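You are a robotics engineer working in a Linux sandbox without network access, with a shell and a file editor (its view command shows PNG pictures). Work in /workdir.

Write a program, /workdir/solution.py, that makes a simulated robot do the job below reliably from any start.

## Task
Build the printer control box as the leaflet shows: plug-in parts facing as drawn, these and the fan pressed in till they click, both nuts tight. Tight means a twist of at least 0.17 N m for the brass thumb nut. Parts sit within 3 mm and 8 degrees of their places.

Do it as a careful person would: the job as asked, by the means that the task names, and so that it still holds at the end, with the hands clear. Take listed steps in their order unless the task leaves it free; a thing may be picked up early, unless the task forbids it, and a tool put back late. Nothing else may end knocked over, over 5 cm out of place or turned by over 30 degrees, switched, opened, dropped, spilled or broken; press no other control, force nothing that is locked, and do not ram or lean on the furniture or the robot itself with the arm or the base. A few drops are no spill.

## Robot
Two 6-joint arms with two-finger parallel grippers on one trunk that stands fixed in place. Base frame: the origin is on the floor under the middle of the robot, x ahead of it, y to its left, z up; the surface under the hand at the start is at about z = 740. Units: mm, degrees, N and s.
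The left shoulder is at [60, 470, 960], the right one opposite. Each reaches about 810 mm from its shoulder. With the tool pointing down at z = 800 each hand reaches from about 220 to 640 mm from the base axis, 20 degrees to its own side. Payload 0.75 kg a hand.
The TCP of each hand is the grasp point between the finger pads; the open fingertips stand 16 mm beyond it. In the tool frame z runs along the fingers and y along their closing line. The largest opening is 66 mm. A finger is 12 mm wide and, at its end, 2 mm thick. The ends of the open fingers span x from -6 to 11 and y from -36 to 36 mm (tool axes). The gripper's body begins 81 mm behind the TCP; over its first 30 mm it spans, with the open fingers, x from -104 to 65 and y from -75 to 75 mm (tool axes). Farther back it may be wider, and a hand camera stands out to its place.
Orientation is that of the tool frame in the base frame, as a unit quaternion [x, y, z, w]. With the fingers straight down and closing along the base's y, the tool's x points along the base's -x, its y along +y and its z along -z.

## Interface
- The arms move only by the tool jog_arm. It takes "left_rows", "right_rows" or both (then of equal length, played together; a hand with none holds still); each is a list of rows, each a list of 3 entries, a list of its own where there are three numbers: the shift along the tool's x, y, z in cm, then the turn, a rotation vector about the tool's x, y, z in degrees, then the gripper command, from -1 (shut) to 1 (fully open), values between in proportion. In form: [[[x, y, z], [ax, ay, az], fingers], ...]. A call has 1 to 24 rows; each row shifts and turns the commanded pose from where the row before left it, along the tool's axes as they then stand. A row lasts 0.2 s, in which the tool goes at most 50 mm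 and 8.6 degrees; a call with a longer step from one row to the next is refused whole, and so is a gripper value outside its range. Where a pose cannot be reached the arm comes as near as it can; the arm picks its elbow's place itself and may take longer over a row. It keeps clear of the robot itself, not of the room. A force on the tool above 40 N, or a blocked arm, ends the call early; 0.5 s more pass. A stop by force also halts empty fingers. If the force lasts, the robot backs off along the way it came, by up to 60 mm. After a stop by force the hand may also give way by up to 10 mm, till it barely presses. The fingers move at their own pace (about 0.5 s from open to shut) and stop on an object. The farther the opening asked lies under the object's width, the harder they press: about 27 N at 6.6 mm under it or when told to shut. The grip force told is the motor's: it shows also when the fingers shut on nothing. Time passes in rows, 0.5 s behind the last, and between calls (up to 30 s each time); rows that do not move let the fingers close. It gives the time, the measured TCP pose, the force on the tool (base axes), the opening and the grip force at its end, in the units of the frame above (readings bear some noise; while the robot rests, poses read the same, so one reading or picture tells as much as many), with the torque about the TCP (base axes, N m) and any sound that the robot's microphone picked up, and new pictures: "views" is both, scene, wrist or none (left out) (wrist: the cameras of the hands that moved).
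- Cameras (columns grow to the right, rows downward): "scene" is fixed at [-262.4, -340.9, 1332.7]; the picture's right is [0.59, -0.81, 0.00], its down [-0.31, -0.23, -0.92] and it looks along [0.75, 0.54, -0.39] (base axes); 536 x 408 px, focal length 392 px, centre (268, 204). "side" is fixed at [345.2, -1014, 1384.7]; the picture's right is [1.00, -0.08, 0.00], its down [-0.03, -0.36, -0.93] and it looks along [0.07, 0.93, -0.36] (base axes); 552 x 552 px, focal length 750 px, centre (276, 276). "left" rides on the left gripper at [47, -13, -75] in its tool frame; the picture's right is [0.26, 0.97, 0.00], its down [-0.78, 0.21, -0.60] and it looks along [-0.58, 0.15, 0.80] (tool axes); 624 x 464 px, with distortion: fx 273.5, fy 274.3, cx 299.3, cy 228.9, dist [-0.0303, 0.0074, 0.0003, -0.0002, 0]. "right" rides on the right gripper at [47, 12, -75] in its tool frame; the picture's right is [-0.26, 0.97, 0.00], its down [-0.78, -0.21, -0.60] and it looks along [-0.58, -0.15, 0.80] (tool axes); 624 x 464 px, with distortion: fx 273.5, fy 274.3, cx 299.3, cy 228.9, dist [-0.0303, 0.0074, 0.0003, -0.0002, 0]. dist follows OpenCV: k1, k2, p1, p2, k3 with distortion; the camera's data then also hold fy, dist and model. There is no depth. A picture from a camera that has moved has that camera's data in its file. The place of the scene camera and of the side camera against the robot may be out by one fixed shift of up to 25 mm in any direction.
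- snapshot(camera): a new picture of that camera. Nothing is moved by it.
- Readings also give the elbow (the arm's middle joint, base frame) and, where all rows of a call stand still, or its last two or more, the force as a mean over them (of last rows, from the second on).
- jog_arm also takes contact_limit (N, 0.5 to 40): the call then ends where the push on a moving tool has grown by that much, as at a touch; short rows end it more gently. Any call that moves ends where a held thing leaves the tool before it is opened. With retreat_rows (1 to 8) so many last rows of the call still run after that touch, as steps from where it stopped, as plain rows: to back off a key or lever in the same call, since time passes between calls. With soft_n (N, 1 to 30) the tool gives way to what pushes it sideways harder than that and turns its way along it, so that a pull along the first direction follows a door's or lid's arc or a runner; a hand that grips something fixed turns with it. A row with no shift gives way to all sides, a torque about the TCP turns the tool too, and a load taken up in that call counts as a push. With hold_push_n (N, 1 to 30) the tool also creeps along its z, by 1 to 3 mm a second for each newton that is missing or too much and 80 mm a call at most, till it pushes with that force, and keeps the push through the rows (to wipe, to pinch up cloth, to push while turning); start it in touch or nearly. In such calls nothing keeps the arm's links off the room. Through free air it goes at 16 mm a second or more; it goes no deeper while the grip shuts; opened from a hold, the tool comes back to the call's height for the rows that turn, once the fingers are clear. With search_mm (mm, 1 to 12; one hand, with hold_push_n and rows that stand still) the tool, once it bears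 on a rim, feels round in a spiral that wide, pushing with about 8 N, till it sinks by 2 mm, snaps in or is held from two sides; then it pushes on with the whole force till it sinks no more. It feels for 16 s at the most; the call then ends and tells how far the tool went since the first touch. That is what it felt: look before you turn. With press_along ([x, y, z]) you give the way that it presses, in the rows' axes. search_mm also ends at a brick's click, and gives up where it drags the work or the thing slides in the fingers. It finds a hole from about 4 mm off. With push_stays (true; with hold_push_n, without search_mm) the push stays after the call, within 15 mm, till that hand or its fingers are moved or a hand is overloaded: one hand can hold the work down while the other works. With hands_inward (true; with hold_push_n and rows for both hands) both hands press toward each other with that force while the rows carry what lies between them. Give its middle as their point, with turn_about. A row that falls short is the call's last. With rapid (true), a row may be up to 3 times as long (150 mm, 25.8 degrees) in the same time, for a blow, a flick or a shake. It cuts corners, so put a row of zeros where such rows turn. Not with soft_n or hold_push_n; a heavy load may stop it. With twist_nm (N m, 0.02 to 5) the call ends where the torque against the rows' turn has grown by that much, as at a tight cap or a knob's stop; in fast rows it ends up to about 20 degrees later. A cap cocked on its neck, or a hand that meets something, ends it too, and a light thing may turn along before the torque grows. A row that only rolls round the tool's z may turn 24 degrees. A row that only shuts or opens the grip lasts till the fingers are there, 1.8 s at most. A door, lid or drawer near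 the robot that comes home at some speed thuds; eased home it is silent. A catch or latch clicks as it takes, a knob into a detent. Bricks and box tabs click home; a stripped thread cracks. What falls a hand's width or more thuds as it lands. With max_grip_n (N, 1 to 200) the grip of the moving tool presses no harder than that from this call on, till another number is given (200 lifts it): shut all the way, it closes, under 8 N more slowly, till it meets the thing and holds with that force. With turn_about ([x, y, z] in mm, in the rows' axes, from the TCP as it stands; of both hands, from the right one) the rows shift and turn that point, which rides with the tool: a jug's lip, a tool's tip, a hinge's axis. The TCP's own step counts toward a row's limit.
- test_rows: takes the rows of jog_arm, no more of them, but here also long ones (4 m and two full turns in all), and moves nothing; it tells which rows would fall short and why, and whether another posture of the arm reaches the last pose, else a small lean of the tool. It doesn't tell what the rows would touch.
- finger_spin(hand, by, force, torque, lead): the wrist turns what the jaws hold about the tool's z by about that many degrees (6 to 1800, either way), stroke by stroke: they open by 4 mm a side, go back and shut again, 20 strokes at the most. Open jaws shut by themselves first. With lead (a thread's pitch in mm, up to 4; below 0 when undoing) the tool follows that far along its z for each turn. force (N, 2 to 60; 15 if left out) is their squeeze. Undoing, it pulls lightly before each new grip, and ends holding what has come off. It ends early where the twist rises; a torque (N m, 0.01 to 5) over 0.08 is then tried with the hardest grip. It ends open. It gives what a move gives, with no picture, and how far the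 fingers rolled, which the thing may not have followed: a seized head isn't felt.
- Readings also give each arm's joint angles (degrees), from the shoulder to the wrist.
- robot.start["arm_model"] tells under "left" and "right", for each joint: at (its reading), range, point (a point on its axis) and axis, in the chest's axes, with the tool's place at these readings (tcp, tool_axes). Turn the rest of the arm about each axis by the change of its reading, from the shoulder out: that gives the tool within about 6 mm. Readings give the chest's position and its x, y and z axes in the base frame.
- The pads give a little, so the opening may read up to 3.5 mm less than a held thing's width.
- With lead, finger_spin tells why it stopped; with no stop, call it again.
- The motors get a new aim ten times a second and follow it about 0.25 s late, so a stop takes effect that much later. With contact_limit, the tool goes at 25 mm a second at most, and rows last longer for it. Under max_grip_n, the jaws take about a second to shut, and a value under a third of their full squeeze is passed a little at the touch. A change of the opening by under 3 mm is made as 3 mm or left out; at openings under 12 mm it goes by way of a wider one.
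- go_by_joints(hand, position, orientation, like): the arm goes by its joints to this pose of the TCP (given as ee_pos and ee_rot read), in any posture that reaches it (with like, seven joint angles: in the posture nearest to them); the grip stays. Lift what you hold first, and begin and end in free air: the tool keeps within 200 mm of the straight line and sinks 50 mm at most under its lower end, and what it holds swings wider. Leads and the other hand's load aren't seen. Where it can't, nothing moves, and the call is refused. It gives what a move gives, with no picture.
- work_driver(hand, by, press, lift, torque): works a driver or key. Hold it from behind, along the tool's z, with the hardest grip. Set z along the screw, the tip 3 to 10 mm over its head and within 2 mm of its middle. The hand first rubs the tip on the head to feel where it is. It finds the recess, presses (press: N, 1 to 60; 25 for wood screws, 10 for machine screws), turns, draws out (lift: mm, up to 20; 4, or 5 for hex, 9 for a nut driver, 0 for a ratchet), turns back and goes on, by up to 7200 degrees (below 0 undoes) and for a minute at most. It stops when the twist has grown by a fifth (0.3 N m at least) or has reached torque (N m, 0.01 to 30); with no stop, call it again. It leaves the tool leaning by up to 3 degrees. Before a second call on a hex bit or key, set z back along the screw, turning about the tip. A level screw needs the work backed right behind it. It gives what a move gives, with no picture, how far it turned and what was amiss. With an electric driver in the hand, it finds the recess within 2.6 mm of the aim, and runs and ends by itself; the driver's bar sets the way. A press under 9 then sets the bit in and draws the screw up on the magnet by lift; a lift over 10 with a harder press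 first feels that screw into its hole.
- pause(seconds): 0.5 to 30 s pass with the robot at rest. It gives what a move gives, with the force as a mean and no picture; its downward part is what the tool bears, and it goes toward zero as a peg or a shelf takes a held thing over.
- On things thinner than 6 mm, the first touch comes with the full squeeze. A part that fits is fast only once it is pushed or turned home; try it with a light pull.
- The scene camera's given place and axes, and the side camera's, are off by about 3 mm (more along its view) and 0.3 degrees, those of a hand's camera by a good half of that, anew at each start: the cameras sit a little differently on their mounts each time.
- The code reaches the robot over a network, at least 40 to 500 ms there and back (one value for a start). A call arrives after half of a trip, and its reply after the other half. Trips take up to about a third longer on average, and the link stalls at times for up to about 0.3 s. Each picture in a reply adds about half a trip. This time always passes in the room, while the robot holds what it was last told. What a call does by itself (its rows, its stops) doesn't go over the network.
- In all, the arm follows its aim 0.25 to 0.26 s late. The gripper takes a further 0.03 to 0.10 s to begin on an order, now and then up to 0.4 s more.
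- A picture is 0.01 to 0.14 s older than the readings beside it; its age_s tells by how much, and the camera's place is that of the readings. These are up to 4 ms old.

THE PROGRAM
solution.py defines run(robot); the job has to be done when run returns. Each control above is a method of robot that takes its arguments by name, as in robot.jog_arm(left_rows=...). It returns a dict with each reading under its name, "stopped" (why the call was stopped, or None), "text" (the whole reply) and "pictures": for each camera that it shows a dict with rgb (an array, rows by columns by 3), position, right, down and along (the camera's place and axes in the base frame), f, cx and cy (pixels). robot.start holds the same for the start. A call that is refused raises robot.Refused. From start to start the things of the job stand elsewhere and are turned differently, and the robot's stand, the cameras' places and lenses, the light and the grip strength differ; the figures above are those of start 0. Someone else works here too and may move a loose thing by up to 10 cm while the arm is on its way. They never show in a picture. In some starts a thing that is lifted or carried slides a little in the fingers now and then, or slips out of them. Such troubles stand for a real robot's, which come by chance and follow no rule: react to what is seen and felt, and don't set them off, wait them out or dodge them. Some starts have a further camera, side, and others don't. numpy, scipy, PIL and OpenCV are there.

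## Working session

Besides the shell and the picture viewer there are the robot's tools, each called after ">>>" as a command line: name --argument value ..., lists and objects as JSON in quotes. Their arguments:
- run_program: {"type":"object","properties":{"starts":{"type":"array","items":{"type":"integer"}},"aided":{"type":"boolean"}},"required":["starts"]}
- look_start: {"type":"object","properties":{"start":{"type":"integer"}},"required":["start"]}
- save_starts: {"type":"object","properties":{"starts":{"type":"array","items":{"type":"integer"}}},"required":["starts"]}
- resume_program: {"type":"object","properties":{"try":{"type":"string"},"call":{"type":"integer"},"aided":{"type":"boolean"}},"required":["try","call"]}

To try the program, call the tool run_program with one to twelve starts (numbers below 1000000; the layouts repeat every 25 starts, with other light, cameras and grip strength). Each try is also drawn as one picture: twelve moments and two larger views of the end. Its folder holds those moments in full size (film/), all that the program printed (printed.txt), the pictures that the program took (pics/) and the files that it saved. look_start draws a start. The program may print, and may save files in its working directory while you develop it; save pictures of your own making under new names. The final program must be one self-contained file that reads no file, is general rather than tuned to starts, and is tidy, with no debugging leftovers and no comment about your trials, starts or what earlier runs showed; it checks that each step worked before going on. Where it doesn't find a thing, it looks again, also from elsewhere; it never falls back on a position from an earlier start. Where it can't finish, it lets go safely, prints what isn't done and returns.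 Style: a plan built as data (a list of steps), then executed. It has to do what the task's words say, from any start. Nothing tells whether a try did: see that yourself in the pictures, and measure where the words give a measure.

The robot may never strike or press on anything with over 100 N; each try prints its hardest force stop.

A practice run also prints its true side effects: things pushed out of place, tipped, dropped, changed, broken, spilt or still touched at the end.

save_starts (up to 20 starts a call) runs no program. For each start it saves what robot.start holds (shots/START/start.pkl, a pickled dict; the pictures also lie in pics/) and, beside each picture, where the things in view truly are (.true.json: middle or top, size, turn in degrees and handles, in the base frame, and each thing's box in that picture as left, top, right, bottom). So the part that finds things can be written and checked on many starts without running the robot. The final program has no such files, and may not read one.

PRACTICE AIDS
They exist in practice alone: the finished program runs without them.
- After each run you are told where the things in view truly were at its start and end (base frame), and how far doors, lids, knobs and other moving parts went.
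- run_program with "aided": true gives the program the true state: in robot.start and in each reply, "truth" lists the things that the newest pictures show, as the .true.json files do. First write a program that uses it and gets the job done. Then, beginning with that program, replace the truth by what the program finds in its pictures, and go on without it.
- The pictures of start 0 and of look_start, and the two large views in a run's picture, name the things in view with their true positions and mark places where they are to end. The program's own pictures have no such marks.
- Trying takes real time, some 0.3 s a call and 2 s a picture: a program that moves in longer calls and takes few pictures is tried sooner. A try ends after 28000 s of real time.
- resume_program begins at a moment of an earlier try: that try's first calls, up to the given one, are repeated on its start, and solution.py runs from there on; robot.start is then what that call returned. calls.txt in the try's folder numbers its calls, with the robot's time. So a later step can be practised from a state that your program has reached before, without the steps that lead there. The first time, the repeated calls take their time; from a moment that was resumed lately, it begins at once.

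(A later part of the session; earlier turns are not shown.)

```bash
cd /workdir; cat src/j_builder.py src/k_plan.py
```

```text
# ---------------------------------------------------------------- handling the things

IN_HAND = spread((1.2, 0.3, 1.2), (1.5, 4, 1.5))
SLID_IN_HAND = spread((3, 0.3, 3), (1.5, 10, 1.5))
BOX_DRIFT = spread((1.5, 1.5, 0.3), (0.1, 0.1, 0.6))
# How far above its seat each thing first meets what takes it.
LEAD_IN = {"main board": 8, "hood": 14, "nut": 5, "fan": 9}
# Where to feel for an opening, along the tool's x and y.
FEELERS = [(0, 0), (1, 0), (-1, 0), (0, 0.9), (0, -0.9), (0, 0), (2.1, 0), (-2.1, 0)]
# The twists tried on a nut, in N m: the later ones are for a grip that slips before the first is reached.
NUT_TORQUES = (0.3, 0.3, 0.26, 0.26, 0.22, 0.22, 0.2, 0.2)
THREAD_PITCH = 1.0
ON_NUT = shift(z=21.5) @ DOWN
ROLL_RANGE = 160.0
# How far behind the bench's front edge the middle of the case stands while it is filled.
WORKING_PLACE = 68.0


def shown(fit):
    """Whether a picture bears a fit out; glare may wash the colours out and leave the edges."""
    return fit.edges > 0.25 and fit.edges + 2 * fit.colours > 1.2


class Builder:
    def __init__(self, robot):
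        self.robot, self.bench = robot, Bench()
        self.hands = [Hand(robot, name, self.bench) for name in ("left", "right")]
        self.case_home = None
        self.finder, self.planner = Finder(self.bench, self.hands), Planner(self.bench, self.hands)

    @property
    def case(self):
        return self.bench.one("case")

    @property
    def box_top(self):
        return max((thing for thing in self.bench.box() if thing.kind in BIG), key=lambda thing: thing.seat[2, 3])

    def see(self, hand, thing, T, covariance):
        """Where a loose thing is, seen from where the hand stands; None if it is not near T."""
        near = [other for other in self.bench.all(*SMALL) if other is not thing and norm(other.middle - thing.middle) < 60]
        fit = hand.view(hand.shoot()).past(near, 1).fit(thing.shape, T, covariance, (14, 9, 5, 3, 2, 2))
        miss = np.r_[carry(fit.T, thing.shape.middle) - carry(T, thing.shape.middle), gap(T, fit.T)[3:]]
        log('see', thing.kind, fit.edges, fit.colours, miss)  # dev
        dump('see', hand, thing, fit)  # dev
        return fit.T if shown(fit) and norm(miss[:3]) < 10 and norm(miss[3:] * (1, 1, thing.kind != "nut")) < 14 else None

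    def take_hold(self, thing, way):
        """Brings the fingers round a thing, looking twice on the way, and shuts them."""
        hand, T = self.finder.call(way.hand), thing.T
        out = way_out(T @ way.grasp)
        hand.jaws = min(way.opening + 14, FULL_OPENING)
        hand.move(pose(HOVER * out) @ T @ way.grasp)
        for height, covariance in ((10, spread((3, 3, 2), (2, 2, 5))), (0, spread((1.5, 1.5, 1), (1, 1, 3)))):
            T = self.see(hand, thing, T, covariance)
            if T is None:
                hand.line(pose(HOVER * out) @ hand.tool)
                self.finder.find_again(thing)
                raise Trouble("the %s was not where it had been" % thing.kind)
            if height:
                hand.set_jaws(way.opening)
            hand.reach(pose(height * out) @ T @ way.grasp, 1.2 if height else 0.7)
        hand.set_jaws(0)
        thing.T, self.finder.shots = T, []
        thing.tried.append(way.grasp)
        log('grip', way.width, hand.opening)  # dev
        if not way.width - 4.5 < hand.opening < way.width + 2:
            self.release(hand, way.opening)
            raise Trouble("the %s was not gripped" % thing.kind)
        hand.held, hand.way, hand.grip = thing, way, inverse(way.grasp)
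        hand.grip[[0, 2], 3] = (inverse(hand.tool) @ T)[[0, 2], 3]
        return hand

    def release(self, hand, opening):
        hand.relax()
        if hand.held:
            hand.held.T = hand.tool @ hand.grip
        hand.set_jaws(opening)
        hand.held = None
        for rise in (7, HOVER - 7):
            hand.step(pose(rise * way_out(hand.tool)) @ hand.tool)

    def see_in_hand(self, hand, covariance=None):
        """Measures how the held thing sits in the fingers, or with no covariance, whether it has slid; gives the picture."""
        view, thing = hand.view(hand.shoot()), hand.held
        thing.T = hand.tool @ hand.grip
        pivot = carry(hand.tool, PINCH) - thing.T[:3, 3]
        kept, slid = (view.fit(thing.shape, thing.T, about(turned(one, hand.tool), pivot), reaches) for one, reaches in
                      ((spread(0.03, 0.1), (2,)) if covariance is None else (covariance, (8, 5, 3, 2, 2)),
                       (SLID_IN_HAND, (16, 12, 8, 5, 3, 2, 2))))
        fit = slid if slid.edges + slid.colours > kept.edges + kept.colours + 0.15 else kept
        log('in hand', kept.edges, kept.colours, slid.edges, slid.colours, gap(hand.grip, inverse(hand.tool) @ fit.T), hand.opening)  # dev
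        dump('hand', hand, thing, fit)  # dev
        if hand.opening < hand.way.width - 5.5 or (fit.colours < 0.4 and fit.edges < 0.6):
            self.release(hand, FULL_OPENING)
            self.finder.find_again(thing)
            raise Trouble("the %s left the fingers" % thing.kind)
        hand.grip, thing.T = inverse(hand.tool) @ fit.T, fit.T
        return view

    def see_box(self, hand, view, covariance, covers=()):
        """Measures where the case stands by the uppermost big thing in it, if enough of that shows."""
        top = self.box_top
        view = view.past([part for part in self.bench.box() if part.kind in SMALL and part.seat[2, 3] >= top.seat[2, 3]]
                         + [*covers], 6)
        if view.share(top.shape, top.T) > 0.15:
            fit = max((view.fit(top.shape, top.T, covariance, reaches) for reaches in ((14, 9, 5, 3, 2, 2), (5, 3, 2, 2))),
                      key=lambda fit: fit.edges)
            log('box', top.kind, fit.edges, fit.colours, gap(top.T, fit.T))  # dev
            dump('box', hand, top, fit)  # dev
            if fit.edges < 0.35 or fit.colours < 0.5:
                raise Trouble("the case was not where it had been")
            self.bench.move_box(fit.T @ inverse(top.seat))

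    def pick_up(self, thing, way):
        hand = self.take_hold(thing, way)
        for rise in (6, 16):
            hand.step(shift(z=rise) @ hand.tool)
        self.see_in_hand(hand, IN_HAND)
        return hand

    def set_down(self, hand, goal, rest):
        """Lets the held thing go at `goal`, and looks whether it has come to rest as expected."""
        thing = hand.held
        hand.move(shift(z=15) @ goal @ inverse(hand.grip))
        self.see_in_hand(hand)
        tool = goal @ inverse(hand.grip)
        hand.reach(shift(z=4) @ tool, 1.5)
        hand.sink(tool, np.arange(2, -7, -1.2))
        self.release(hand, hand.way.width + 12)
        thing.T = self.see(hand, thing, rest, spread(3, 5))
        if thing.T is None:
            thing.T = rest
            self.finder.find_again(thing)

    def move_aside(self, thing, keep_off):
        way = self.planner.way(thing, [], keep_off)
        self.set_down(self.pick_up(thing, way), way.goal, way.rest)

    def choose(self, kind, goals):
        """A loose thing of this kind and its way to the goals; what lies too close to it is moved aside."""
        if not self.bench.loose(kind):
            self.finder.find_parts(kind)
        things = sorted(self.bench.loose(kind), key=lambda thing: angle(thing.T[:3, 2], UP) + 100 * len(thing.tried))
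        for thing in things:
            with contextlib.suppress(Trouble):
                return thing, self.planner.way(thing, goals)
        for thing, neighbour in itertools.product(things, self.bench.loose(*SMALL)):
            if 0 < norm(thing.middle - neighbour.middle) < 55:
                with contextlib.suppress(Trouble):
                    self.move_aside(neighbour, obstacle(thing.middle + box("black", 70, 70, 70)[1]))
                    return thing, self.planner.way(thing, goals)
        if things:
            self.finder.find_again(things[0])
        raise Trouble("no hand could get a grip on the %s" % kind if things else "no %s was found" % kind)

    def bring(self, kind, seat):
        """Gets a loose thing of this kind into a hand that can build it in; gives the hand and the seat it is held for."""
        for _ in range(6):
            case = levelled(self.case.T, BENCH)
            self.bench.move_box(case)
            thing, way = self.choose(kind, [case @ seat @ turn(z=yaw) for yaw in range(0, 360, SYMMETRY.get(kind, 360))])
            if kind == "hood":
                # The hood will hide the case, which is therefore measured beforehand in the same posture.
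                self.hover(way.hand, shift(z=17) @ way.goal @ way.grasp)
            hand = self.pick_up(thing, way)
            if way.rest is None:
                return hand, inverse(case) @ way.goal
            self.set_down(hand, way.goal, way.rest)
            thing.tried.clear()
        raise Trouble("the %s could not be turned the right way up" % kind)

    def hover(self, hand, tool):
        """Measures the box from above a tool pose in it, and gives that pose as it then stands."""
        in_case = inverse(self.case.T) @ tool
        self.finder.call(hand).jaws = FULL_OPENING
        hand.move(shift(z=HOVER) @ tool)
        self.see_box(hand, hand.view(hand.shoot()), spread(5, 1.5))
        return self.case.T @ in_case

    def enter(self, hand, seat, depth):
        """Lines the held thing up over its seat and lowers it till it is this deep in what takes it."""
        def aim():
            return self.case.T @ seat @ inverse(hand.grip)

        thing = hand.held
        rim = LEAD_IN.get(thing.kind, SOCKET_DEPTH)
        hand.move(shift(z=rim + 22) @ aim())
        self.see_box(hand, self.see_in_hand(hand), spread(5, 1.5), [thing])
        for feeler in np.array(FEELERS) * (1 if thing.kind in SMALL else 2.5):
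            hand.reach(shift(z=rim + 5) @ aim(), 1.5)
            self.see_box(hand, self.see_in_hand(hand), BOX_DRIFT, [thing])
            tool = shift(*(unit(hand.tool[:2, :2].T).T @ feeler)) @ aim()
            hand.reach(shift(z=rim + 2) @ tool, 0.6)
            height = hand.sink(tool, np.arange(rim, rim - depth - 4.5, -1.5), 2.5 if thing.kind == "radio" else 4)
            hand.shoot(); log('entered', thing.kind, feeler, rim - height, 'left', gap(self.case.T @ seat, hand.tool @ hand.grip)[:3], 'true', true_gap(thing, seat, self.case))  # dev
            if height < rim - depth:
                return tool
            hand.step(shift(z=5) @ hand.tool)
        raise Trouble("the %s did not go in" % thing.kind)

    def confirm(self, hand, thing, seat):
        """Enters a thing as built in if a picture shows it on its seat; gives how far above that it seems to stand."""
        hand.set_jaws(FULL_OPENING)
        view = hand.view(hand.shoot())
        self.see_box(hand, view, spread(3, 1), [thing])
        T = self.case.T @ seat
        fit = view.fit(thing.shape, T, spread((0.7, 0.7, 4), 3), (12, 8, 5, 3, 2, 2))
        miss = gap(T, fit.T)
        log('confirm', thing.kind, fit.edges, fit.colours, miss, 'true', true_gap(thing, seat, self.case))  # dev
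        dump('seat', hand, thing, fit)  # dev
        if not (shown(fit) and norm(miss[:2]) < 4 and miss[2] < 6 and norm(miss[3:5]) < (10 if thing.kind in SMALL else 2.5)):
            thing.seat = None
            self.finder.find_again(thing)
            raise Trouble("the %s was not on its seat" % thing.kind)
        thing.T, thing.seat = T, seat
        return miss[2]

    def slide_box(self, handle, offset):
        """Slides the case over the bench, holding it by this part."""
        self.bench.move_box(levelled(self.case.T, BENCH))
        way = self.planner.way(handle, [pose(offset) @ handle.T])
        hand = self.take_hold(handle, way)
        hand.line(pose(offset) @ hand.tool)
        self.release(hand, way.opening + 8)
        self.bench.move_box(handle.T @ inverse(handle.seat))
        self.find_box()

    def find_box(self):
        top = self.box_top
        self.finder.find_again(top)
        self.bench.move_box(levelled(top.T @ inverse(top.seat), BENCH))

    # ------------------------------------------------------------ the steps

    def look_over_bench(self):
        self.bench.things.clear()
        self.finder.survey()
        self.case.seat, self.case_home = pose(), self.case.T[:3, 3]
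        self.finder.find_parts(*SMALL)

    def draw_case_near(self):
        offset = np.r_[self.bench.front + WORKING_PLACE - self.case.T[0, 3], 0, 0]
        corners = carry(self.case.T, self.case.shape.corners)
        lane = obstacle(np.r_[corners, corners + offset])
        for thing in self.bench.loose(*SMALL):
            if lane.shape.distance(carry(thing.T, thing.shape.corners), FAR).min() < 6:
                self.move_aside(thing, lane)
        self.slide_box(self.case, offset)
        if abs(self.case.T[0, 3] - self.bench.front - WORKING_PLACE) > 20:
            raise Trouble("the case did not come along")

    def lay_on(self, kind, seat):
        hand, seat = self.bring(kind, seat)
        thing = hand.held
        hand.sink(self.enter(hand, seat, LEAD_IN[kind] - 3), (-1, -2.5))
        self.release(hand, hand.way.width + 8)
        self.confirm(hand, thing, seat)

    def plug_in(self, kind, seat):
        part = self.bench.built_in(kind, seat)
        if not part:
            hand, seat = self.bring(kind, seat)
            part, hand.clicked = hand.held, False
            hand.press_till_click(self.enter(hand, seat, 1.8), 28)
            self.release(hand, hand.way.width + 6)
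            self.confirm(hand, part, seat)
            if hand.clicked:
                return
        self.press_home(part)

    def press_home(self, part):
        """Presses on top of a part that stands in its socket, with the fingertips: the fan on its frame."""
        opening = 34 if part.kind == "fan" else 0
        top = part.T @ shift(0, 2 * (part.kind == "driver"), 2 * part.shape.half[2]) @ turn(z=PINCHES[part.kind][0][0] - 90)
        hand, tool = self.planner.reach_down(np.array([
            top @ turn(z=towards) @ turn(y=lean) @ turn(z=side - towards) @ DOWN @ pose(-FINGER_TIP)
            for towards in range(0, 360, 30) for lean in range(0, 40, 5) for side in (0, 180)]), opening)
        tool = self.hover(hand, tool)
        hand.set_jaws(opening)
        hand.clicked = False
        hand.reach(shift(z=8) @ tool, 0.7)
        hand.sink(tool, np.arange(6, -4, -1.5))
        hand.press_till_click(tool, 36)
        self.release(hand, opening)
        if self.confirm(hand, part, part.seat) > 2.5 and not hand.clicked:
            part.seat = None
            raise Trouble("the %s did not click" % part.kind)

    def grip_nut(self, hand, nut, along):
        """Winds the open hand all the way back and shuts it on a nut, with the nut this far along the tool's x."""
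        hand.relax()
        hand.set_jaws(38)
        hand.roll(-ROLL_RANGE, 22)
        for _ in range(3):
            T = self.see(hand, nut, nut.T, spread((3, 3, 1.5), (1, 1, 15)))
            if T is None:
                raise Trouble("the nut was not seen on its stud")
            nut.T = T
            tool = pose(T[:3, 3]) @ turn(z=heading(-hand.tool[:3, 0])) @ ON_NUT @ shift(-along)
            if norm(gap(hand.tool, tool)[:3] * (1, 1, 0.6)) < 1.2:
                break
            hand.reach(tool, 0.7)
        hand.set_jaws(0)
        hand.press(hand.tool, 4)

    def screw_tight(self, seat):
        """Runs a nut down in long strokes, then twists it till it has twice withstood more than what is tight."""
        nut = self.bench.built_in("nut", seat)
        hand, tool = self.planner.reach_down(np.array([nut.T @ turn(z=yaw) @ ON_NUT for yaw in range(0, 360, 30)]), 38)
        hand.reach(shift(z=3) @ self.hover(hand, tool))
        for _ in range(9):
            self.grip_nut(hand, nut, 2.0)
            stroke, resisted = hand.roll(ROLL_RANGE, 6, twist_nm=0.12)
            nut.seat = seat @ shift(z=max(nut.seat[2, 3] - seat[2, 3] - THREAD_PITCH * stroke / 360, 0))
            log('stroke', stroke, hand.opening, hand.reply[hand.name + '_wrist_force'], 'true', true_gap(nut, seat, self.case))  # dev
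            if resisted:
                break
        withstood = 0
        for torque in NUT_TORQUES:
            if withstood < 2:
                self.grip_nut(hand, nut, FINGER_TIP[0])
                withstood += hand.twist(torque)
                log('twisted', torque, withstood, hand.joints[5])  # dev
        self.release(hand, 38)
        if self.confirm(hand, nut, nut.seat) + nut.seat[2, 3] - seat[2, 3] > 3 or withstood < 2:
            raise Trouble("the nut did not come tight on the hood")

    def put_box_back(self):
        self.slide_box(self.box_top, (self.case_home - self.case.T[:3, 3]) * (1, 1, 0))
        if norm(self.case_home - self.case.T[:3, 3]) > 30:
            raise Trouble("the box did not come along")

    def clear_hands(self):
        for hand in self.hands:
            if hand.held and hand.held.seat is None:
                self.see_in_hand(hand)
                self.set_down(hand, hand.way.start, hand.way.start)
            elif hand.held or hand.leeway(hand.tool) < 5:
                self.release(hand, min(hand.opening + 12, FULL_OPENING))
        for hand in self.hands:
            hand.park()

    def recover(self):
        """Gets ready for a new attempt: nothing in the hands, and the case's place known."""
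        self.clear_hands()
        if self.bench.box():
            self.find_box()


# ---------------------------------------------------------------- the plan

Step = namedtuple("Step", "words action details")
ATTEMPTS = 5
BOARD_SEAT = shift(z=13.6)
HOOD_SEAT = shift(z=16)
HOOD_TOP = HOOD_SEAT @ shift(z=33)
THREAD_START = shift(z=6)
PLUG_INS = [("driver", "X"), ("driver", "Y"), ("driver", "Z"), ("driver", "E"), ("radio", "RADIO"),
            ("red fuse", "10A"), ("blue fuse", "15A"), ("green plug", "POWER"), ("orange plug", "HEAT")]
NUTS = [(side, HOOD_TOP @ shift(*post)) for side, post in zip(("left", "right"), POSTS)]
PLAN = [
    Step("look over the bench", Builder.look_over_bench, ()),
    Step("draw the case within reach", Builder.draw_case_near, ()),
    Step("lay the main board on its pins", Builder.lay_on, ("main board", BOARD_SEAT)),
    *[Step("plug the %s into socket %s" % (kind, name), Builder.plug_in, (kind, BOARD_SEAT @ shift(*SOCKETS[name][1:3])))
      for kind, name in PLUG_INS],
    Step("put the hood on", Builder.lay_on, ("hood", HOOD_SEAT)),
    *[step for side, seat in NUTS for step in (
        Step("set a nut on the %s stud" % side, Builder.lay_on, ("nut", seat @ THREAD_START)),
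        Step("screw the %s nut tight" % side, Builder.screw_tight, (seat,)))],
    Step("press the fan into the hood", Builder.plug_in, ("fan", HOOD_TOP)),
    Step("slide the box back to its place", Builder.put_box_back, ()),
    Step("take the hands clear", Builder.clear_hands, ()),
]


def carry_out(builder, step):
    """Tries a step till its checks pass; gives None, or what went wrong last."""
    trouble = None
    for _ in range(ATTEMPTS):
        try:
            if trouble:
                builder.recover()
            return step.action(builder, *step.details)
        except (Trouble, builder.robot.Refused) as error:
            log('TROUBLE', error)  # dev
            trouble = str(error)
    return trouble


def run(robot):
    builder = Builder(robot)
    for number, step in enumerate(PLAN):
        if skip(builder, number): continue  # dev
        trouble = carry_out(builder, step)
        if trouble:
            carry_out(builder, PLAN[-1])
            print("Stopped, as %s. Not done: %s." % (trouble, "; ".join(left.words for left in PLAN[number:-1])))
            if 2 < number < 12: continue  # dev
            return
    print("The control box is built.")
```

```bash
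cd /workdir; cat src/a_geom.py src/c_models.py src/e_arm.py src/f_bench.py src/g_hand.py
```

```text
"""Builds the printer control box with two soft arms, steered by the hand cameras.

Lengths are in mm, angles in degrees, and poses are 4 x 4 matrices.
"""
import contextlib
import copy
import functools
import itertools
from collections import namedtuple

import cv2
import numpy as np
from scipy.spatial import ConvexHull
from scipy.spatial.transform import Rotation

# ---------------------------------------------------------------- geometry

UP = np.array([0.0, 0.0, 1.0])


def pose(position=(0, 0, 0), rotation=None):
    T = np.eye(4)
    T[:3, 3] = position
    if rotation is not None:
        T[:3, :3] = rotation
    return T


def shift(x=0.0, y=0.0, z=0.0):
    return pose((x, y, z))


def turn(x=0.0, y=0.0, z=0.0):
    """The pose that is turned by this rotation vector."""
    return pose(rotation=cv2.Rodrigues(np.radians([x, y, z]))[0])


def rotvec(T):
    return Rotation.from_matrix(T[:3, :3]).as_rotvec(degrees=True)


def inverse(T):
    return pose(-T[:3, :3].T @ T[:3, 3], T[:3, :3].T)


def carry(T, points):
    """Points given in the frame T, in the frame that T is given in."""
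    return np.asarray(points, float) @ T[:3, :3].T + T[:3, 3]


def nudge(T, twist):
    """T shifted by twist[:3] and turned about its own origin by twist[3:], in the outer axes."""
    return pose(T[:3, 3] + twist[:3], (turn(*twist[3:]) @ T)[:3, :3])


def gap(A, B):
    """The twist that nudges A to B."""
    return np.r_[B[:3, 3] - A[:3, 3], rotvec(B[:3, :3] @ A[:3, :3].T)]


def unit(v):
    return v / np.maximum(np.linalg.norm(v, axis=-1, keepdims=True), 1e-9)


def norm(v):
    return np.linalg.norm(v, axis=-1)


def angle(u, v):
    return np.degrees(np.arccos(np.clip(unit(u) @ unit(v), -1, 1)))


def heading(v):
    return np.degrees(np.arctan2(v[1], v[0]))


def wrap(degrees):
    return (degrees + 180) % 360 - 180


# ---------------------------------------------------------------- kinematics

ELBOW_OFFSET, UPPER_ARM, FOREARM, HAND = 59.55, 300.0, 300.0, 199.7
DOWN = turn(y=180)


class Chain:
    """One arm: waist, shoulder, elbow, forearm roll, wrist pitch, wrist roll."""

    def __init__(self, shoulder, sense):
        self.shoulder, self.sense = shoulder, sense

    def frames(self, q):
        """The frame of each joint, and last that of the tool."""
        s = self.sense
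        links = [pose(self.shoulder) @ turn(z=s * q[0]), turn(y=q[1]),
                 shift(ELBOW_OFFSET, 0, UPPER_ARM) @ turn(y=q[2]),
                 shift(z=FOREARM) @ turn(z=s * q[3]), turn(y=q[4]), turn(z=s * q[5]), shift(z=HAND)]
        return list(itertools.accumulate(links, np.matmul))

    def forward(self, q):
        return self.frames(q)[-1]

    def jacobian(self, q, point=(0, 0, 0)):
        """Shift (mm) of a point of the tool and turn (degrees) for one degree of each joint."""
        frames = self.frames(q)
        axes = np.array([F[:3, 1] if j in (1, 2, 4) else self.sense * F[:3, 2]
                         for j, F in enumerate(frames[:6])])
        levers = carry(frames[-1], point) - np.array([F[:3, 3] for F in frames[:6]])
        return np.c_[np.radians(np.cross(axes, levers)), axes].T

    def solve(self, T):
        """Joint angles for one pose or a stack of poses, elbow up and wrist bent down."""
        R = T[..., :3, :3]
        wrist = T[..., :3, 3] - HAND * R[..., 2] - self.shoulder
        upper, crook = np.hypot(ELBOW_OFFSET, UPPER_ARM), np.arctan2(ELBOW_OFFSET, UPPER_ARM)
        waist = np.arctan2(wrist[..., 1], wrist[..., 0])
        bend = np.arccos(np.clip((norm(wrist) ** 2 - upper ** 2 - FOREARM ** 2)
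                                 / (2 * upper * FOREARM), -1, 1))
        lift = (np.arctan2(norm(wrist[..., :2]), wrist[..., 2])
                - np.arctan2(FOREARM * np.sin(bend), upper + FOREARM * np.cos(bend)))
        cw, sw = np.cos(waist)[..., None], np.sin(waist)[..., None]
        cf, sf = np.cos(lift + bend)[..., None], np.sin(lift + bend)[..., None]
        outward = cw * R[..., 0, :] + sw * R[..., 1, :]
        x = cf * outward - sf * R[..., 2, :]
        y = cw * R[..., 1, :] - sw * R[..., 0, :]
        z = sf * outward + cf * R[..., 2, :]
        s = self.sense
        return np.degrees(np.stack([
            s * waist, lift - crook, bend + crook, s * np.arctan2(y[..., 2], x[..., 2]),
            np.arccos(np.clip(z[..., 2], -1, 1)), s * np.arctan2(z[..., 1], -z[..., 0])], axis=-1))


# ---------------------------------------------------------------- the things of the job
# Each thing has its origin in the middle of its underside (the main board: of its upper face),
# x to the right as drawn in the leaflet, y to the back and z up.

PEGS = [(-64, 44), (64, 14), (-64, -44), (64, -44)]
POSTS = [(-83, 0), (83, 0)]
SOCKET_DEPTH = 6.0
SOCKETS = {  # colour, x, y, pocket along x, pocket along y
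    "X": ("black", -42, 32, 8.6, 18.6), "Y": ("black", -14, 32, 8.6, 18.6),
    "Z": ("black", 14, 32, 8.6, 18.6), "E": ("black", 42, 32, 8.6, 18.6),
    "RADIO": ("black", -45, 0, 18.6, 5.0),
    "10A": ("red", -48, -32, 4.4, 15.6), "15A": ("blue", -24, -32, 4.4, 15.6),
    "POWER": ("green", 8, -34, 19.6, 8.6), "HEAT": ("orange", 42, -34, 10.6, 8.6),
}


def board_solids():
    solids = [box("circuit", 140, 100, (-1.6, 0)), box("grey", 26, 14, (0, 20)), box("black", (30, 44), 14, (0, 1)),
              box("grey", (-70, -58), (-24, -12), (0, 7))]
    solids += [prism("grey", 57, y, (0, 9), 3.4) for y in (-8.5, -20.5)]
    solids += [prism("black", x, y, (0, 0.05), 2.75, 8) for x, y in PEGS]
    for colour, x, y, length, width in SOCKETS.values():
        solids += frame(colour, x, y, (0, SOCKET_DEPTH), length, width, 2)
    return solids


def case_solids():
    solids = [box("black", 184, 109, (0, 6))] + frame("black", 0, 0, (0, 16), 184, 109, 3)
    for x, y in POSTS:
        solids += [prism("black", x, y, (6, 46), 6), prism("grey", x, y, (46, 58), 3)]
    for x, y in PEGS:
        solids += [prism("brass", x, y, (6, 12), 4.5, 6), prism("grey", x, y, (12, 19), 2, 6)]
    return solids


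def hood_solids():
    solids = [box("grey", 190, 115, (0, 33)), prism("black", 0, 0, (33, 33.05), 17.5, 16)]
    solids += frame("grey", 0, 0, (33, 42), 40.6, 40.6, 3)
    return solids + [prism("black", x, y, (33, 33.05), 3.7) for x, y in POSTS]


def module_board_solids():
    solids = [box("fibre", 250, 200, (0, 8))] + [box("grey", (x - 2, x + 2), (0, 80), (8, 16)) for x in (-45, 45)]
    for k, pocket in enumerate([(9.5, 19.5)] * 4 + [(5, 16.5)] * 2 + [(19.5, 6)]):
        solids += frame("grey", 33.5 * k - 99, -61, (8, 12.5), *pocket, 2)
    return solids


def hood_board_solids():
    return ([box("fibre", 250, 200, (0, 8))] + [prism("grey", x, -66, (8, 14), 2.5, 6) for x in (58, 104)]
            + frame("grey", -95, -66, (8, 14), 20.5, 9.5, 2) + frame("grey", -51, -66, (8, 14), 11.5, 9.5, 2))


def foot(colour, length, width, height):
    """The block of a plug-in part that goes into the socket, bevelled below."""
    return colour, np.r_[box(colour, length, width, (0.8, height))[1], box(colour, length - 1.2, width - 1.2, [0])[1]]


def fuse_solids(colour):
    blades = [box("steel", 4.1, sorted((s * 1.9, s * 7)), (0.8, 8)) for s in (-1, 1)]
    return [foot(colour, 4, 15, 8), box(colour, 5, 19, (8, 19))] + blades


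def plug_solids(colour, length, poles):
    solids = [foot(colour, length - 2, 8, 8), box(colour, length, 12, (8, 21))]
    for x in 5.08 * (np.arange(poles) - (poles - 1) / 2):
        solids += [prism("grey", x, 0, (21, 21.1), 1.8, 8), box("black", (x - 1.7, x + 1.7), (-6.1, -6), (11.3, 16.3))]
    return solids


def fan_solids():
    dots = [prism("grey", x, y, (20, 20.1), 2, 8) for x in (-16, 16) for y in (-16, 16)]
    return [box("black", 40, 40, (0, 20)), prism("grey", 0, 0, (20, 20.1), 7.1, 16)] + dots


SHAPES = {
    "module board": Shape(module_board_solids(), 3.0),
    "hood board": Shape(hood_board_solids(), 3.0),
    "case": Shape(case_solids(), 2.0),
    "main board": Shape(board_solids(), 2.0),
    "hood": Shape(hood_solids(), 2.0),
    "driver": Shape([foot("black", 8, 18, 9.2), box("purple", 15, 21, (9.2, 10.8)),
                     box("blue", 14, (-4, 10), (10.8, 21))]),
    "radio": Shape([foot("black", 18, 4.4, 8), box("black", 21, 1.7, (8, 28)),
                    box("steel", 13.6, (-3.4, -0.85), (9.5, 20))]),
    "red fuse": Shape(fuse_solids("red")),
    "blue fuse": Shape(fuse_solids("blue")),
    "green plug": Shape(plug_solids("green", 21, 4)),
    "orange plug": Shape(plug_solids("orange", 12, 2)),
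    "nut": Shape([prism("brass", 0, 0, (0, 4), 7), prism("brass", 0, 0, (4, 14), 12),
                  prism("black", 0, 0, (-0.05, 14.05), 3.25)]),
    "fan": Shape(fan_solids(), 1.5),
}

# A finger in the tool's frame, y counted from its gripping face.
FINGER_TIP = np.array([3.9, 0.0, 16.6])
FINGER_EDGES = [((-1, 0.05, 16.6), (8.8, 0.1, 16.6), 8), ((-1, 0.05, 16.6), (-21.4, 5.7, -40), 16),
                ((8.8, 2.1, 16.6), (14.1, 13.9, -10), 16)]
FINGER_HULLS = [
    np.array([(-1, 0, 16.6), (8.8, 0, 16.6), (-1, 2.1, 16.6), (8.8, 2.1, 16.6),
              (-21.4, 5.7, -40), (-21.4, 27, -40), (20, 5.7, -40), (20, 27, -40)]),
    np.array([(16.7 + 10 * np.cos(a), y, -48 + 10 * np.sin(a)) for a in np.arange(12) * np.pi / 6 for y in (5, 28)]),
    box("black", (-22, 23), (5.7, 28), (-66, -40))[1],
]


# ---------------------------------------------------------------- the arms

# How far a joint's command must lead it before it moves: for friction, for friction under load and for
# sag, the last two for each metre of the hand's lever about the joint.
FRICTION = np.array([0.15, 0.38, 0.05, 0.15, 0.22, 0.19])
LOAD_FRICTION = np.array([0, 1.6, 1.37, 0, 0, 0])
SAG = np.array([0, 2.93, 1.0, 4.0, 0, 0])
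STIFFNESS = np.array([150, 220, 340, 80, 135, 11])  # N m for each radian
JOINTS = [0, 1, 3, 4, 5, 6]


class Arm:
    """One arm. `reading` and `command` are the motors' angles; poses going in and out are true ones."""

    def __init__(self, robot, name):
        self.robot, self.name = robot, name
        shoulder = np.add(robot.start["chest position"], robot.start["arm_model"][name]["point"][1])
        self.chain = Chain(np.round(shoulder), -1 if name == "left" else 1)
        self.offsets = np.zeros(6)
        self.more_lead, self.more_slack = np.zeros(6), np.zeros(6)
        self.clicked = False
        self.take(robot.start)
        self.command, self.jaws = self.reading, self.opening

    def take(self, reply):
        """Takes the readings from a reply and tells whether the call ran to its end."""
        self.reply = reply
        self.clicked |= any(sound in reply["text"] for sound in ("snap", "click"))
        self.opening = reply[self.name + "_opening"]
        coarse = np.array(reply[self.name + "_joint angles"])[JOINTS]
        miss = reply[self.name + "_ee_pos"] - self.chain.forward(coarse)[:3, 3]
        self.reading = coarse + np.linalg.pinv(self.chain.jacobian(coarse)[:3]) @ miss
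        if reply["stopped"]:
            self.command = self.reading
        return not reply["stopped"]

    @property
    def joints(self):
        return self.reading + self.offsets

    @property
    def tool(self):
        return self.chain.forward(self.joints)

    def send(self, command):
        """Gives the motors an absolute command near by, which is truer than rows are."""
        goal = self.chain.forward(command)
        try:
            reply = self.robot.go_by_joints(hand=self.name, position=goal[:3, 3].tolist(),
                                            orientation=Rotation.from_matrix(goal[:3, :3]).as_quat().tolist(),
                                            like=self.reply[self.name + "_joint angles"])
        except self.robot.Refused:
            return self.play([command])
        self.command = command
        return self.take(reply)

    def play(self, commands, pace=8.0, **options):
        """Sends the motors through these angles in short rows that turn the tool by `pace` at most."""
        rows, here = [], self.chain.forward(self.command)
        for command in commands:
            change = command - self.command
            speeds = [self.chain.jacobian(q) @ change for q in np.linspace(self.command, command, 4)]
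            count = int(max(max(norm(v[:3]) / 42, norm(v[3:]) / pace) for v in speeds)) + 1
            for q in np.linspace(self.command, command, count + 1)[1:]:
                step, here = inverse(here) @ self.chain.forward(q), self.chain.forward(q)
                rows.append([*np.round([step[:3, 3] / 10, rotvec(step)], 7).tolist(), min(2 * self.jaws / FULL_OPENING - 1, 1)])
            self.command = command
        for first in range(0, len(rows), 24):
            if not self.take(self.robot.jog_arm(**{self.name + "_rows": rows[first:first + 24]}, **options)):
                return False
        return True

    def lead(self, q, change):
        """How far each command has to be ahead of its joint for the joint to make this change."""
        levers = -np.degrees(self.chain.jacobian(q, (0, 0, -110))[2]) / 1000
        slack = FRICTION + LOAD_FRICTION * np.abs(levers) + self.more_slack
        return np.clip(change / 0.05, -1, 1) * slack - SAG * levers + self.more_lead

    def follow(self, path):
        """Moves through these true joint angles; where a joint turns about, its slack is taken up first."""
        commands = [self.command]
        for before, q in zip([self.joints] + path, path):
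            taut = before - self.offsets + self.lead(before, q - before)
            if np.abs(taut - commands[-1]).max() > 0.7:
                commands.append(taut)
            commands.append(q - self.offsets + self.lead(q, q - before))
        return self.play(commands[1:])

    def step(self, T, free=False):
        """Moves the tool a short way to T. A step through free air also shows how great the slack is."""
        q = self.chain.solve(T)
        change, far = q - self.joints, norm(gap(self.tool, T)[:3]) > 5
        lead, lag = self.lead(q, change), self.command - self.reading
        if far and np.abs(lead - lag)[:3].max() > 0.6:
            self.send(self.command + 0.8 * (lead - lag))
        arrived = self.send(q - self.offsets + lead)
        if free and arrived:
            shortfall = 0.25 * np.clip(q - self.joints, -0.4, 0.4) * (np.abs(change) > 0.1) * (np.abs(change) < 4)
            self.more_lead += shortfall
            self.more_slack += shortfall * np.sign(change)
        return arrived

    def press(self, T, force):
        """Presses down on what the fingertips bear on, plumb with T, each joint giving its due share."""
        here, below = (self.chain.solve(shift(z=self.tool[2, 3] - T[2, 3] - drop) @ T) for drop in (0, 1))
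        torques = -force * np.degrees(self.chain.jacobian(here, FINGER_TIP)[2]) / 1000
        command = below - self.offsets + self.lead(here, 2 * (below - here)) + np.degrees(torques / STIFFNESS)
        return self.play(np.linspace(self.command, command, 4)[1:])

    def press_till_click(self, T, most):
        """Presses harder and harder till a click is heard, the push reads `most`, or the hand slides far below T."""
        for force in range(6, 50, 4):
            if self.clicked or self.reply[self.name + "_wrist_force"][2] > most or self.tool[2, 3] < T[2, 3] - 4:
                break
            if not self.press(T, force):
                break
            log('   pressed', force, gap(T, self.tool), self.reply[self.name + '_wrist_force'], self.clicked)  # dev

    def roll(self, to, pace, **options):
        """Rolls the wrist to this angle about the tool's z; gives how far it went and whether it was stopped."""
        before = self.joints[5]
        ended = self.play([np.r_[self.command[:5], self.chain.sense * to - self.offsets[5]]], pace, **options)
        return abs(self.joints[5] - before), not ended

    def twist(self, torque):
        """Turns the fingertips slowly about their middle by up to 60 degrees; tells whether this torque ended it."""
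        rows = {self.name + "_rows": [[[0, 0, 0], [0, 0, 2.5], -1]] * 24}
        self.take(self.robot.jog_arm(**rows, turn_about=[FINGER_TIP[0], 0, 0], twist_nm=torque))
        return "torque" in (self.reply["stopped"] or "")

    def relax(self):
        """Takes the strain off the joints without moving them."""
        self.send(self.reading + self.lead(self.joints, np.zeros(6)))

    def set_jaws(self, opening):
        self.jaws = opening
        self.play([self.command])


# ---------------------------------------------------------------- what stands on the bench

BENCH = 740.0
FAR = 45.0
FLAT_TOPS = {"module board": 8, "hood board": 8, "case": 6, "main board": 0, "hood": 33}


class Trouble(Exception):
    """A step did not work this time."""


class Thing:
    def __init__(self, kind, T, shape=None):
        self.kind, self.T, self.shape = kind, T, shape or SHAPES[kind]
        self.seat = None
        self.tried = []

    @property
    def middle(self):
        return carry(self.T, self.shape.middle)

    @property
    def bottom(self):
        return carry(self.T, self.shape.corners)[:, 2].min()

    def covers(self, points, margin=0):
        """Whether these points lie over or under the thing, which stands upright, or this near to it."""
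        return (np.abs((points[..., :2] - self.T[:2, 3]) @ self.T[:2, :2]) < self.shape.half[:2] + margin).all(-1)


def obstacle(corners):
    return Thing("obstacle", pose(), Shape([("black", np.asarray(corners, float))], 20.0))


class Bench:
    """The things as they were last seen. A part that is built in has a seat: its pose in the case."""

    def __init__(self):
        self.things = []
        self.obstacles = [obstacle(box("black", (-200, 165), 1400, (0, 850))[1])]
        self.front = 0.0

    def all(self, *kinds):
        return [thing for thing in self.things if thing.kind in kinds]

    def one(self, kind):
        return self.all(kind)[0]

    def others(self, *without):
        return [thing for thing in self.things if thing not in without]

    def box(self):
        """The case and all that is built into it."""
        return [thing for thing in self.things if thing.seat is not None]

    def loose(self, *kinds):
        return [thing for thing in self.all(*kinds) if thing.seat is None]

    def built_in(self, kind, seat):
        """The thing of this kind that is on or over this seat, if there is one."""
        return next((thing for thing in self.box() if thing.kind == kind and norm(gap(thing.seat, seat)[:2]) < 1), None)

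    def move_box(self, T):
        for thing in self.box():
            thing.T = T @ thing.seat

    def room(self, points, without=(), floor=BENCH):
        """How far each point is from the nearest thing, up to FAR."""
        room = np.minimum(points[:, 2] - floor, FAR)
        for thing in self.others(*without) + self.obstacles:
            room = np.minimum(room, thing.shape.distance((points - thing.T[:3, 3]) @ thing.T[:3, :3], FAR))
        return room

    def level(self, points):
        """The height of the uppermost flat top at each point."""
        levels = np.full(np.shape(points)[:-1], BENCH)
        for thing in self.all(*FLAT_TOPS):
            levels = np.maximum(levels, thing.covers(points) * (thing.T[2, 3] + FLAT_TOPS[thing.kind]))
        return levels


# ---------------------------------------------------------------- moving and looking with one hand

JOINT_RANGE = np.array([[-100, -70, 25, -120, 16, -168], [100, 66, 165, 120, 121, 168]])
GRIPPER_BLOCKS = [((-22, 22), (-75, 75), (-100, -66)), ((44, 62), (-22, 22), (-92, -74)),
                  ((-104, -50), (-22, 22), (-135, -103)), ((-45, 28), (-35, 35), (-190, -100))]
Shot = namedtuple("Shot", "hand image reading opening")


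@functools.lru_cache(maxsize=None)
def hand_points(opening):
    """Points all over the fingers and the gripper, and the room that each of them needs."""
    points, needs = [], []
    for z in (16.6, 14.5, 12, 9, 6, 2, -2, -7, -12, -18, -25, -32, -40, -50, -60):
        low, high, inner, outer = (np.interp(z, (-40, 16.6), ends) for ends in ((-22, -1), (23, 8.8), (5.7, 0), (27, 2.1)))
        for x, y, side in itertools.product(np.linspace(low, high, 6), np.linspace(inner, outer, 3), (-1, 1)):
            points.append((x, side * (y + opening / 2), z))
            needs.append(0.07 * (16.6 - z))
    for spans in GRIPPER_BLOCKS:
        block = list(itertools.product(*(np.linspace(a, b, int((b - a) / 19) + 2) for a, b in spans)))
        points += block
        needs += [8.0] * len(block)
    return np.array(points), np.array(needs)


def in_range(q):
    return ((q >= JOINT_RANGE[0]) & (q <= JOINT_RANGE[1])).all(-1)


class Hand(Arm):
    """An arm with its camera, which keeps itself and what it holds clear of the things on the bench."""

    def __init__(self, robot, name, bench):
        super().__init__(robot, name)
        self.bench = bench
        self.camera = Camera(robot.start["pictures"][name], self.tool)
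        self.held = self.grip = self.way = None
        self.home = shift(290, 0.95 * self.chain.shoulder[1], BENCH + 220) @ DOWN

    def shoot(self):
        self.take(self.robot.pause(seconds=0.5))
        rgb = self.robot.snapshot(camera=self.name)["pictures"][self.name]["rgb"]
        return Shot(self, self.camera.lens.straighten(rgb), self.reading, self.opening)

    def view(self, shot):
        camera = self.camera
        return View(camera.lens, shot.image * camera.gain, self.chain.forward(shot.reading + self.offsets) @ camera.mount,
                    camera.hidden(shot.opening))

    def reaches(self, T):
        return in_range(self.chain.solve(T))

    def leeway(self, T):
        """The least spare room round the hand and its load with the tool at T."""
        points, needs = hand_points(round(max(self.opening, self.jaws)))
        if self.held:
            load = carry(self.grip, self.held.shape.points[::5])
            points, needs = np.r_[points, load], np.r_[needs, np.zeros(len(load))]
        return (self.bench.room(carry(T, points), [self.held]) - needs).min()

    def route(self, T):
        """Joint angles that lead to T, over the lowest arch that gains room as it leaves its two ends."""
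        ends = [(end, self.leeway(end)) for end in (self.tool, T)]
        for lift in (0, 20, 45, 80, 130, 190):
            level = max(self.tool[2, 3], T[2, 3]) + lift - 20
            path = [np.clip(self.chain.solve(shift(z=level - end[2, 3]) @ end), *JOINT_RANGE)
                    for end, _ in ends if lift and level > end[2, 3] + 5] + [self.chain.solve(T)]
            between = [self.chain.forward(q) for a, b in zip([self.joints] + path, path)
                       for q in np.linspace(a, b, int(np.abs((b - a) / (2, 2, 3, 5, 5, 12)).max()) + 3)[1:-1]]
            if all(self.leeway(here) + 2 >= min(28, *(room + 0.25 * norm(here[:3, 3] - end[:3, 3]) for end, room in ends))
                   for here in between):
                break
        return path

    def move(self, T):
        if not self.follow(self.route(T)):
            raise Trouble("the %s arm was stopped on its way" % self.name)

    def line(self, T):
        """Moves the tool straight to T."""
        twist = gap(self.tool, T)
        shares = np.linspace(0, 1, int(norm(twist[:3]) / 12) + 2)[1:]
        return self.follow([self.chain.solve(nudge(self.tool, share * twist)) for share in shares])

    def reach(self, T, tolerance=1.0):
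        """Steps through free air to T and corrects what the fingertips missed it by; height counts half."""
        for _ in range(4):
            if not self.step(T, free=True):
                raise Trouble("the %s arm was stopped on its way" % self.name)
            miss = carry(T, FINGER_TIP) - carry(self.tool, FINGER_TIP)
            if norm(miss * (1, 1, 0.5)) < tolerance:
                break
        log('   reach', _ + 1, miss)  # dev

    def sink(self, T, heights, strain=1.8):
        """Steps down through these heights above T till the hand is held up by this much; gives the height reached."""
        for height in heights:
            before = self.tool[2, 3]
            self.step(shift(z=height) @ T)
            log('   sink', height, gap(T, self.tool)[:3], self.reply[self.name + '_wrist_force'][2])  # dev
            if self.tool[2, 3] - T[2, 3] > height + strain and before - self.tool[2, 3] < 0.6:
                break
        return self.tool[2, 3] - T[2, 3]

    def park(self):
        if norm(gap(self.tool, self.home)) > 25:
            self.move(self.home)

    def viewpoints(self, point, distance):
        """The tool poses in reach that show the point from this distance, and the directions they see it from."""
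        outward = heading(point - self.chain.shoulder)
        leans = np.array([turn(z=outward) @ turn(y=-lean) @ turn(x=side)
                          for lean in (-15, 0, 15, 30, 45) for side in (-30, -15, 0, 15, 30)])
        aims = carry(self.camera.mount, distance * unit(np.array([(0, -0.45, 1), (0, -0.12, 1)])))
        rolls = np.array([turn(z=roll) @ DOWN @ pose(-aim) for roll in range(0, 360, 20) for aim in aims])
        poses = (pose(point) @ leans[:, None] @ rolls).reshape(-1, 4, 4)
        poses = poses[self.reaches(poses)]
        return poses, unit((poses @ self.camera.mount)[:, :3, 3] - point)

    def travel(self, poses):
        """A measure of the way to each pose, about in seconds."""
        return np.abs((self.chain.solve(poses) - self.joints) / (25, 25, 30, 40, 40, 40)).max(-1)

    def shoot_from(self, poses, costs):
        """Takes a picture from the cheapest of these poses that has room."""
        self.jaws = 0 if self.held else FULL_OPENING
        for T in poses[np.argsort(costs)]:
            if self.leeway(T) > 20:
                self.move(T)
                return self.shoot()
        raise Trouble("there is no free place to look from")
```

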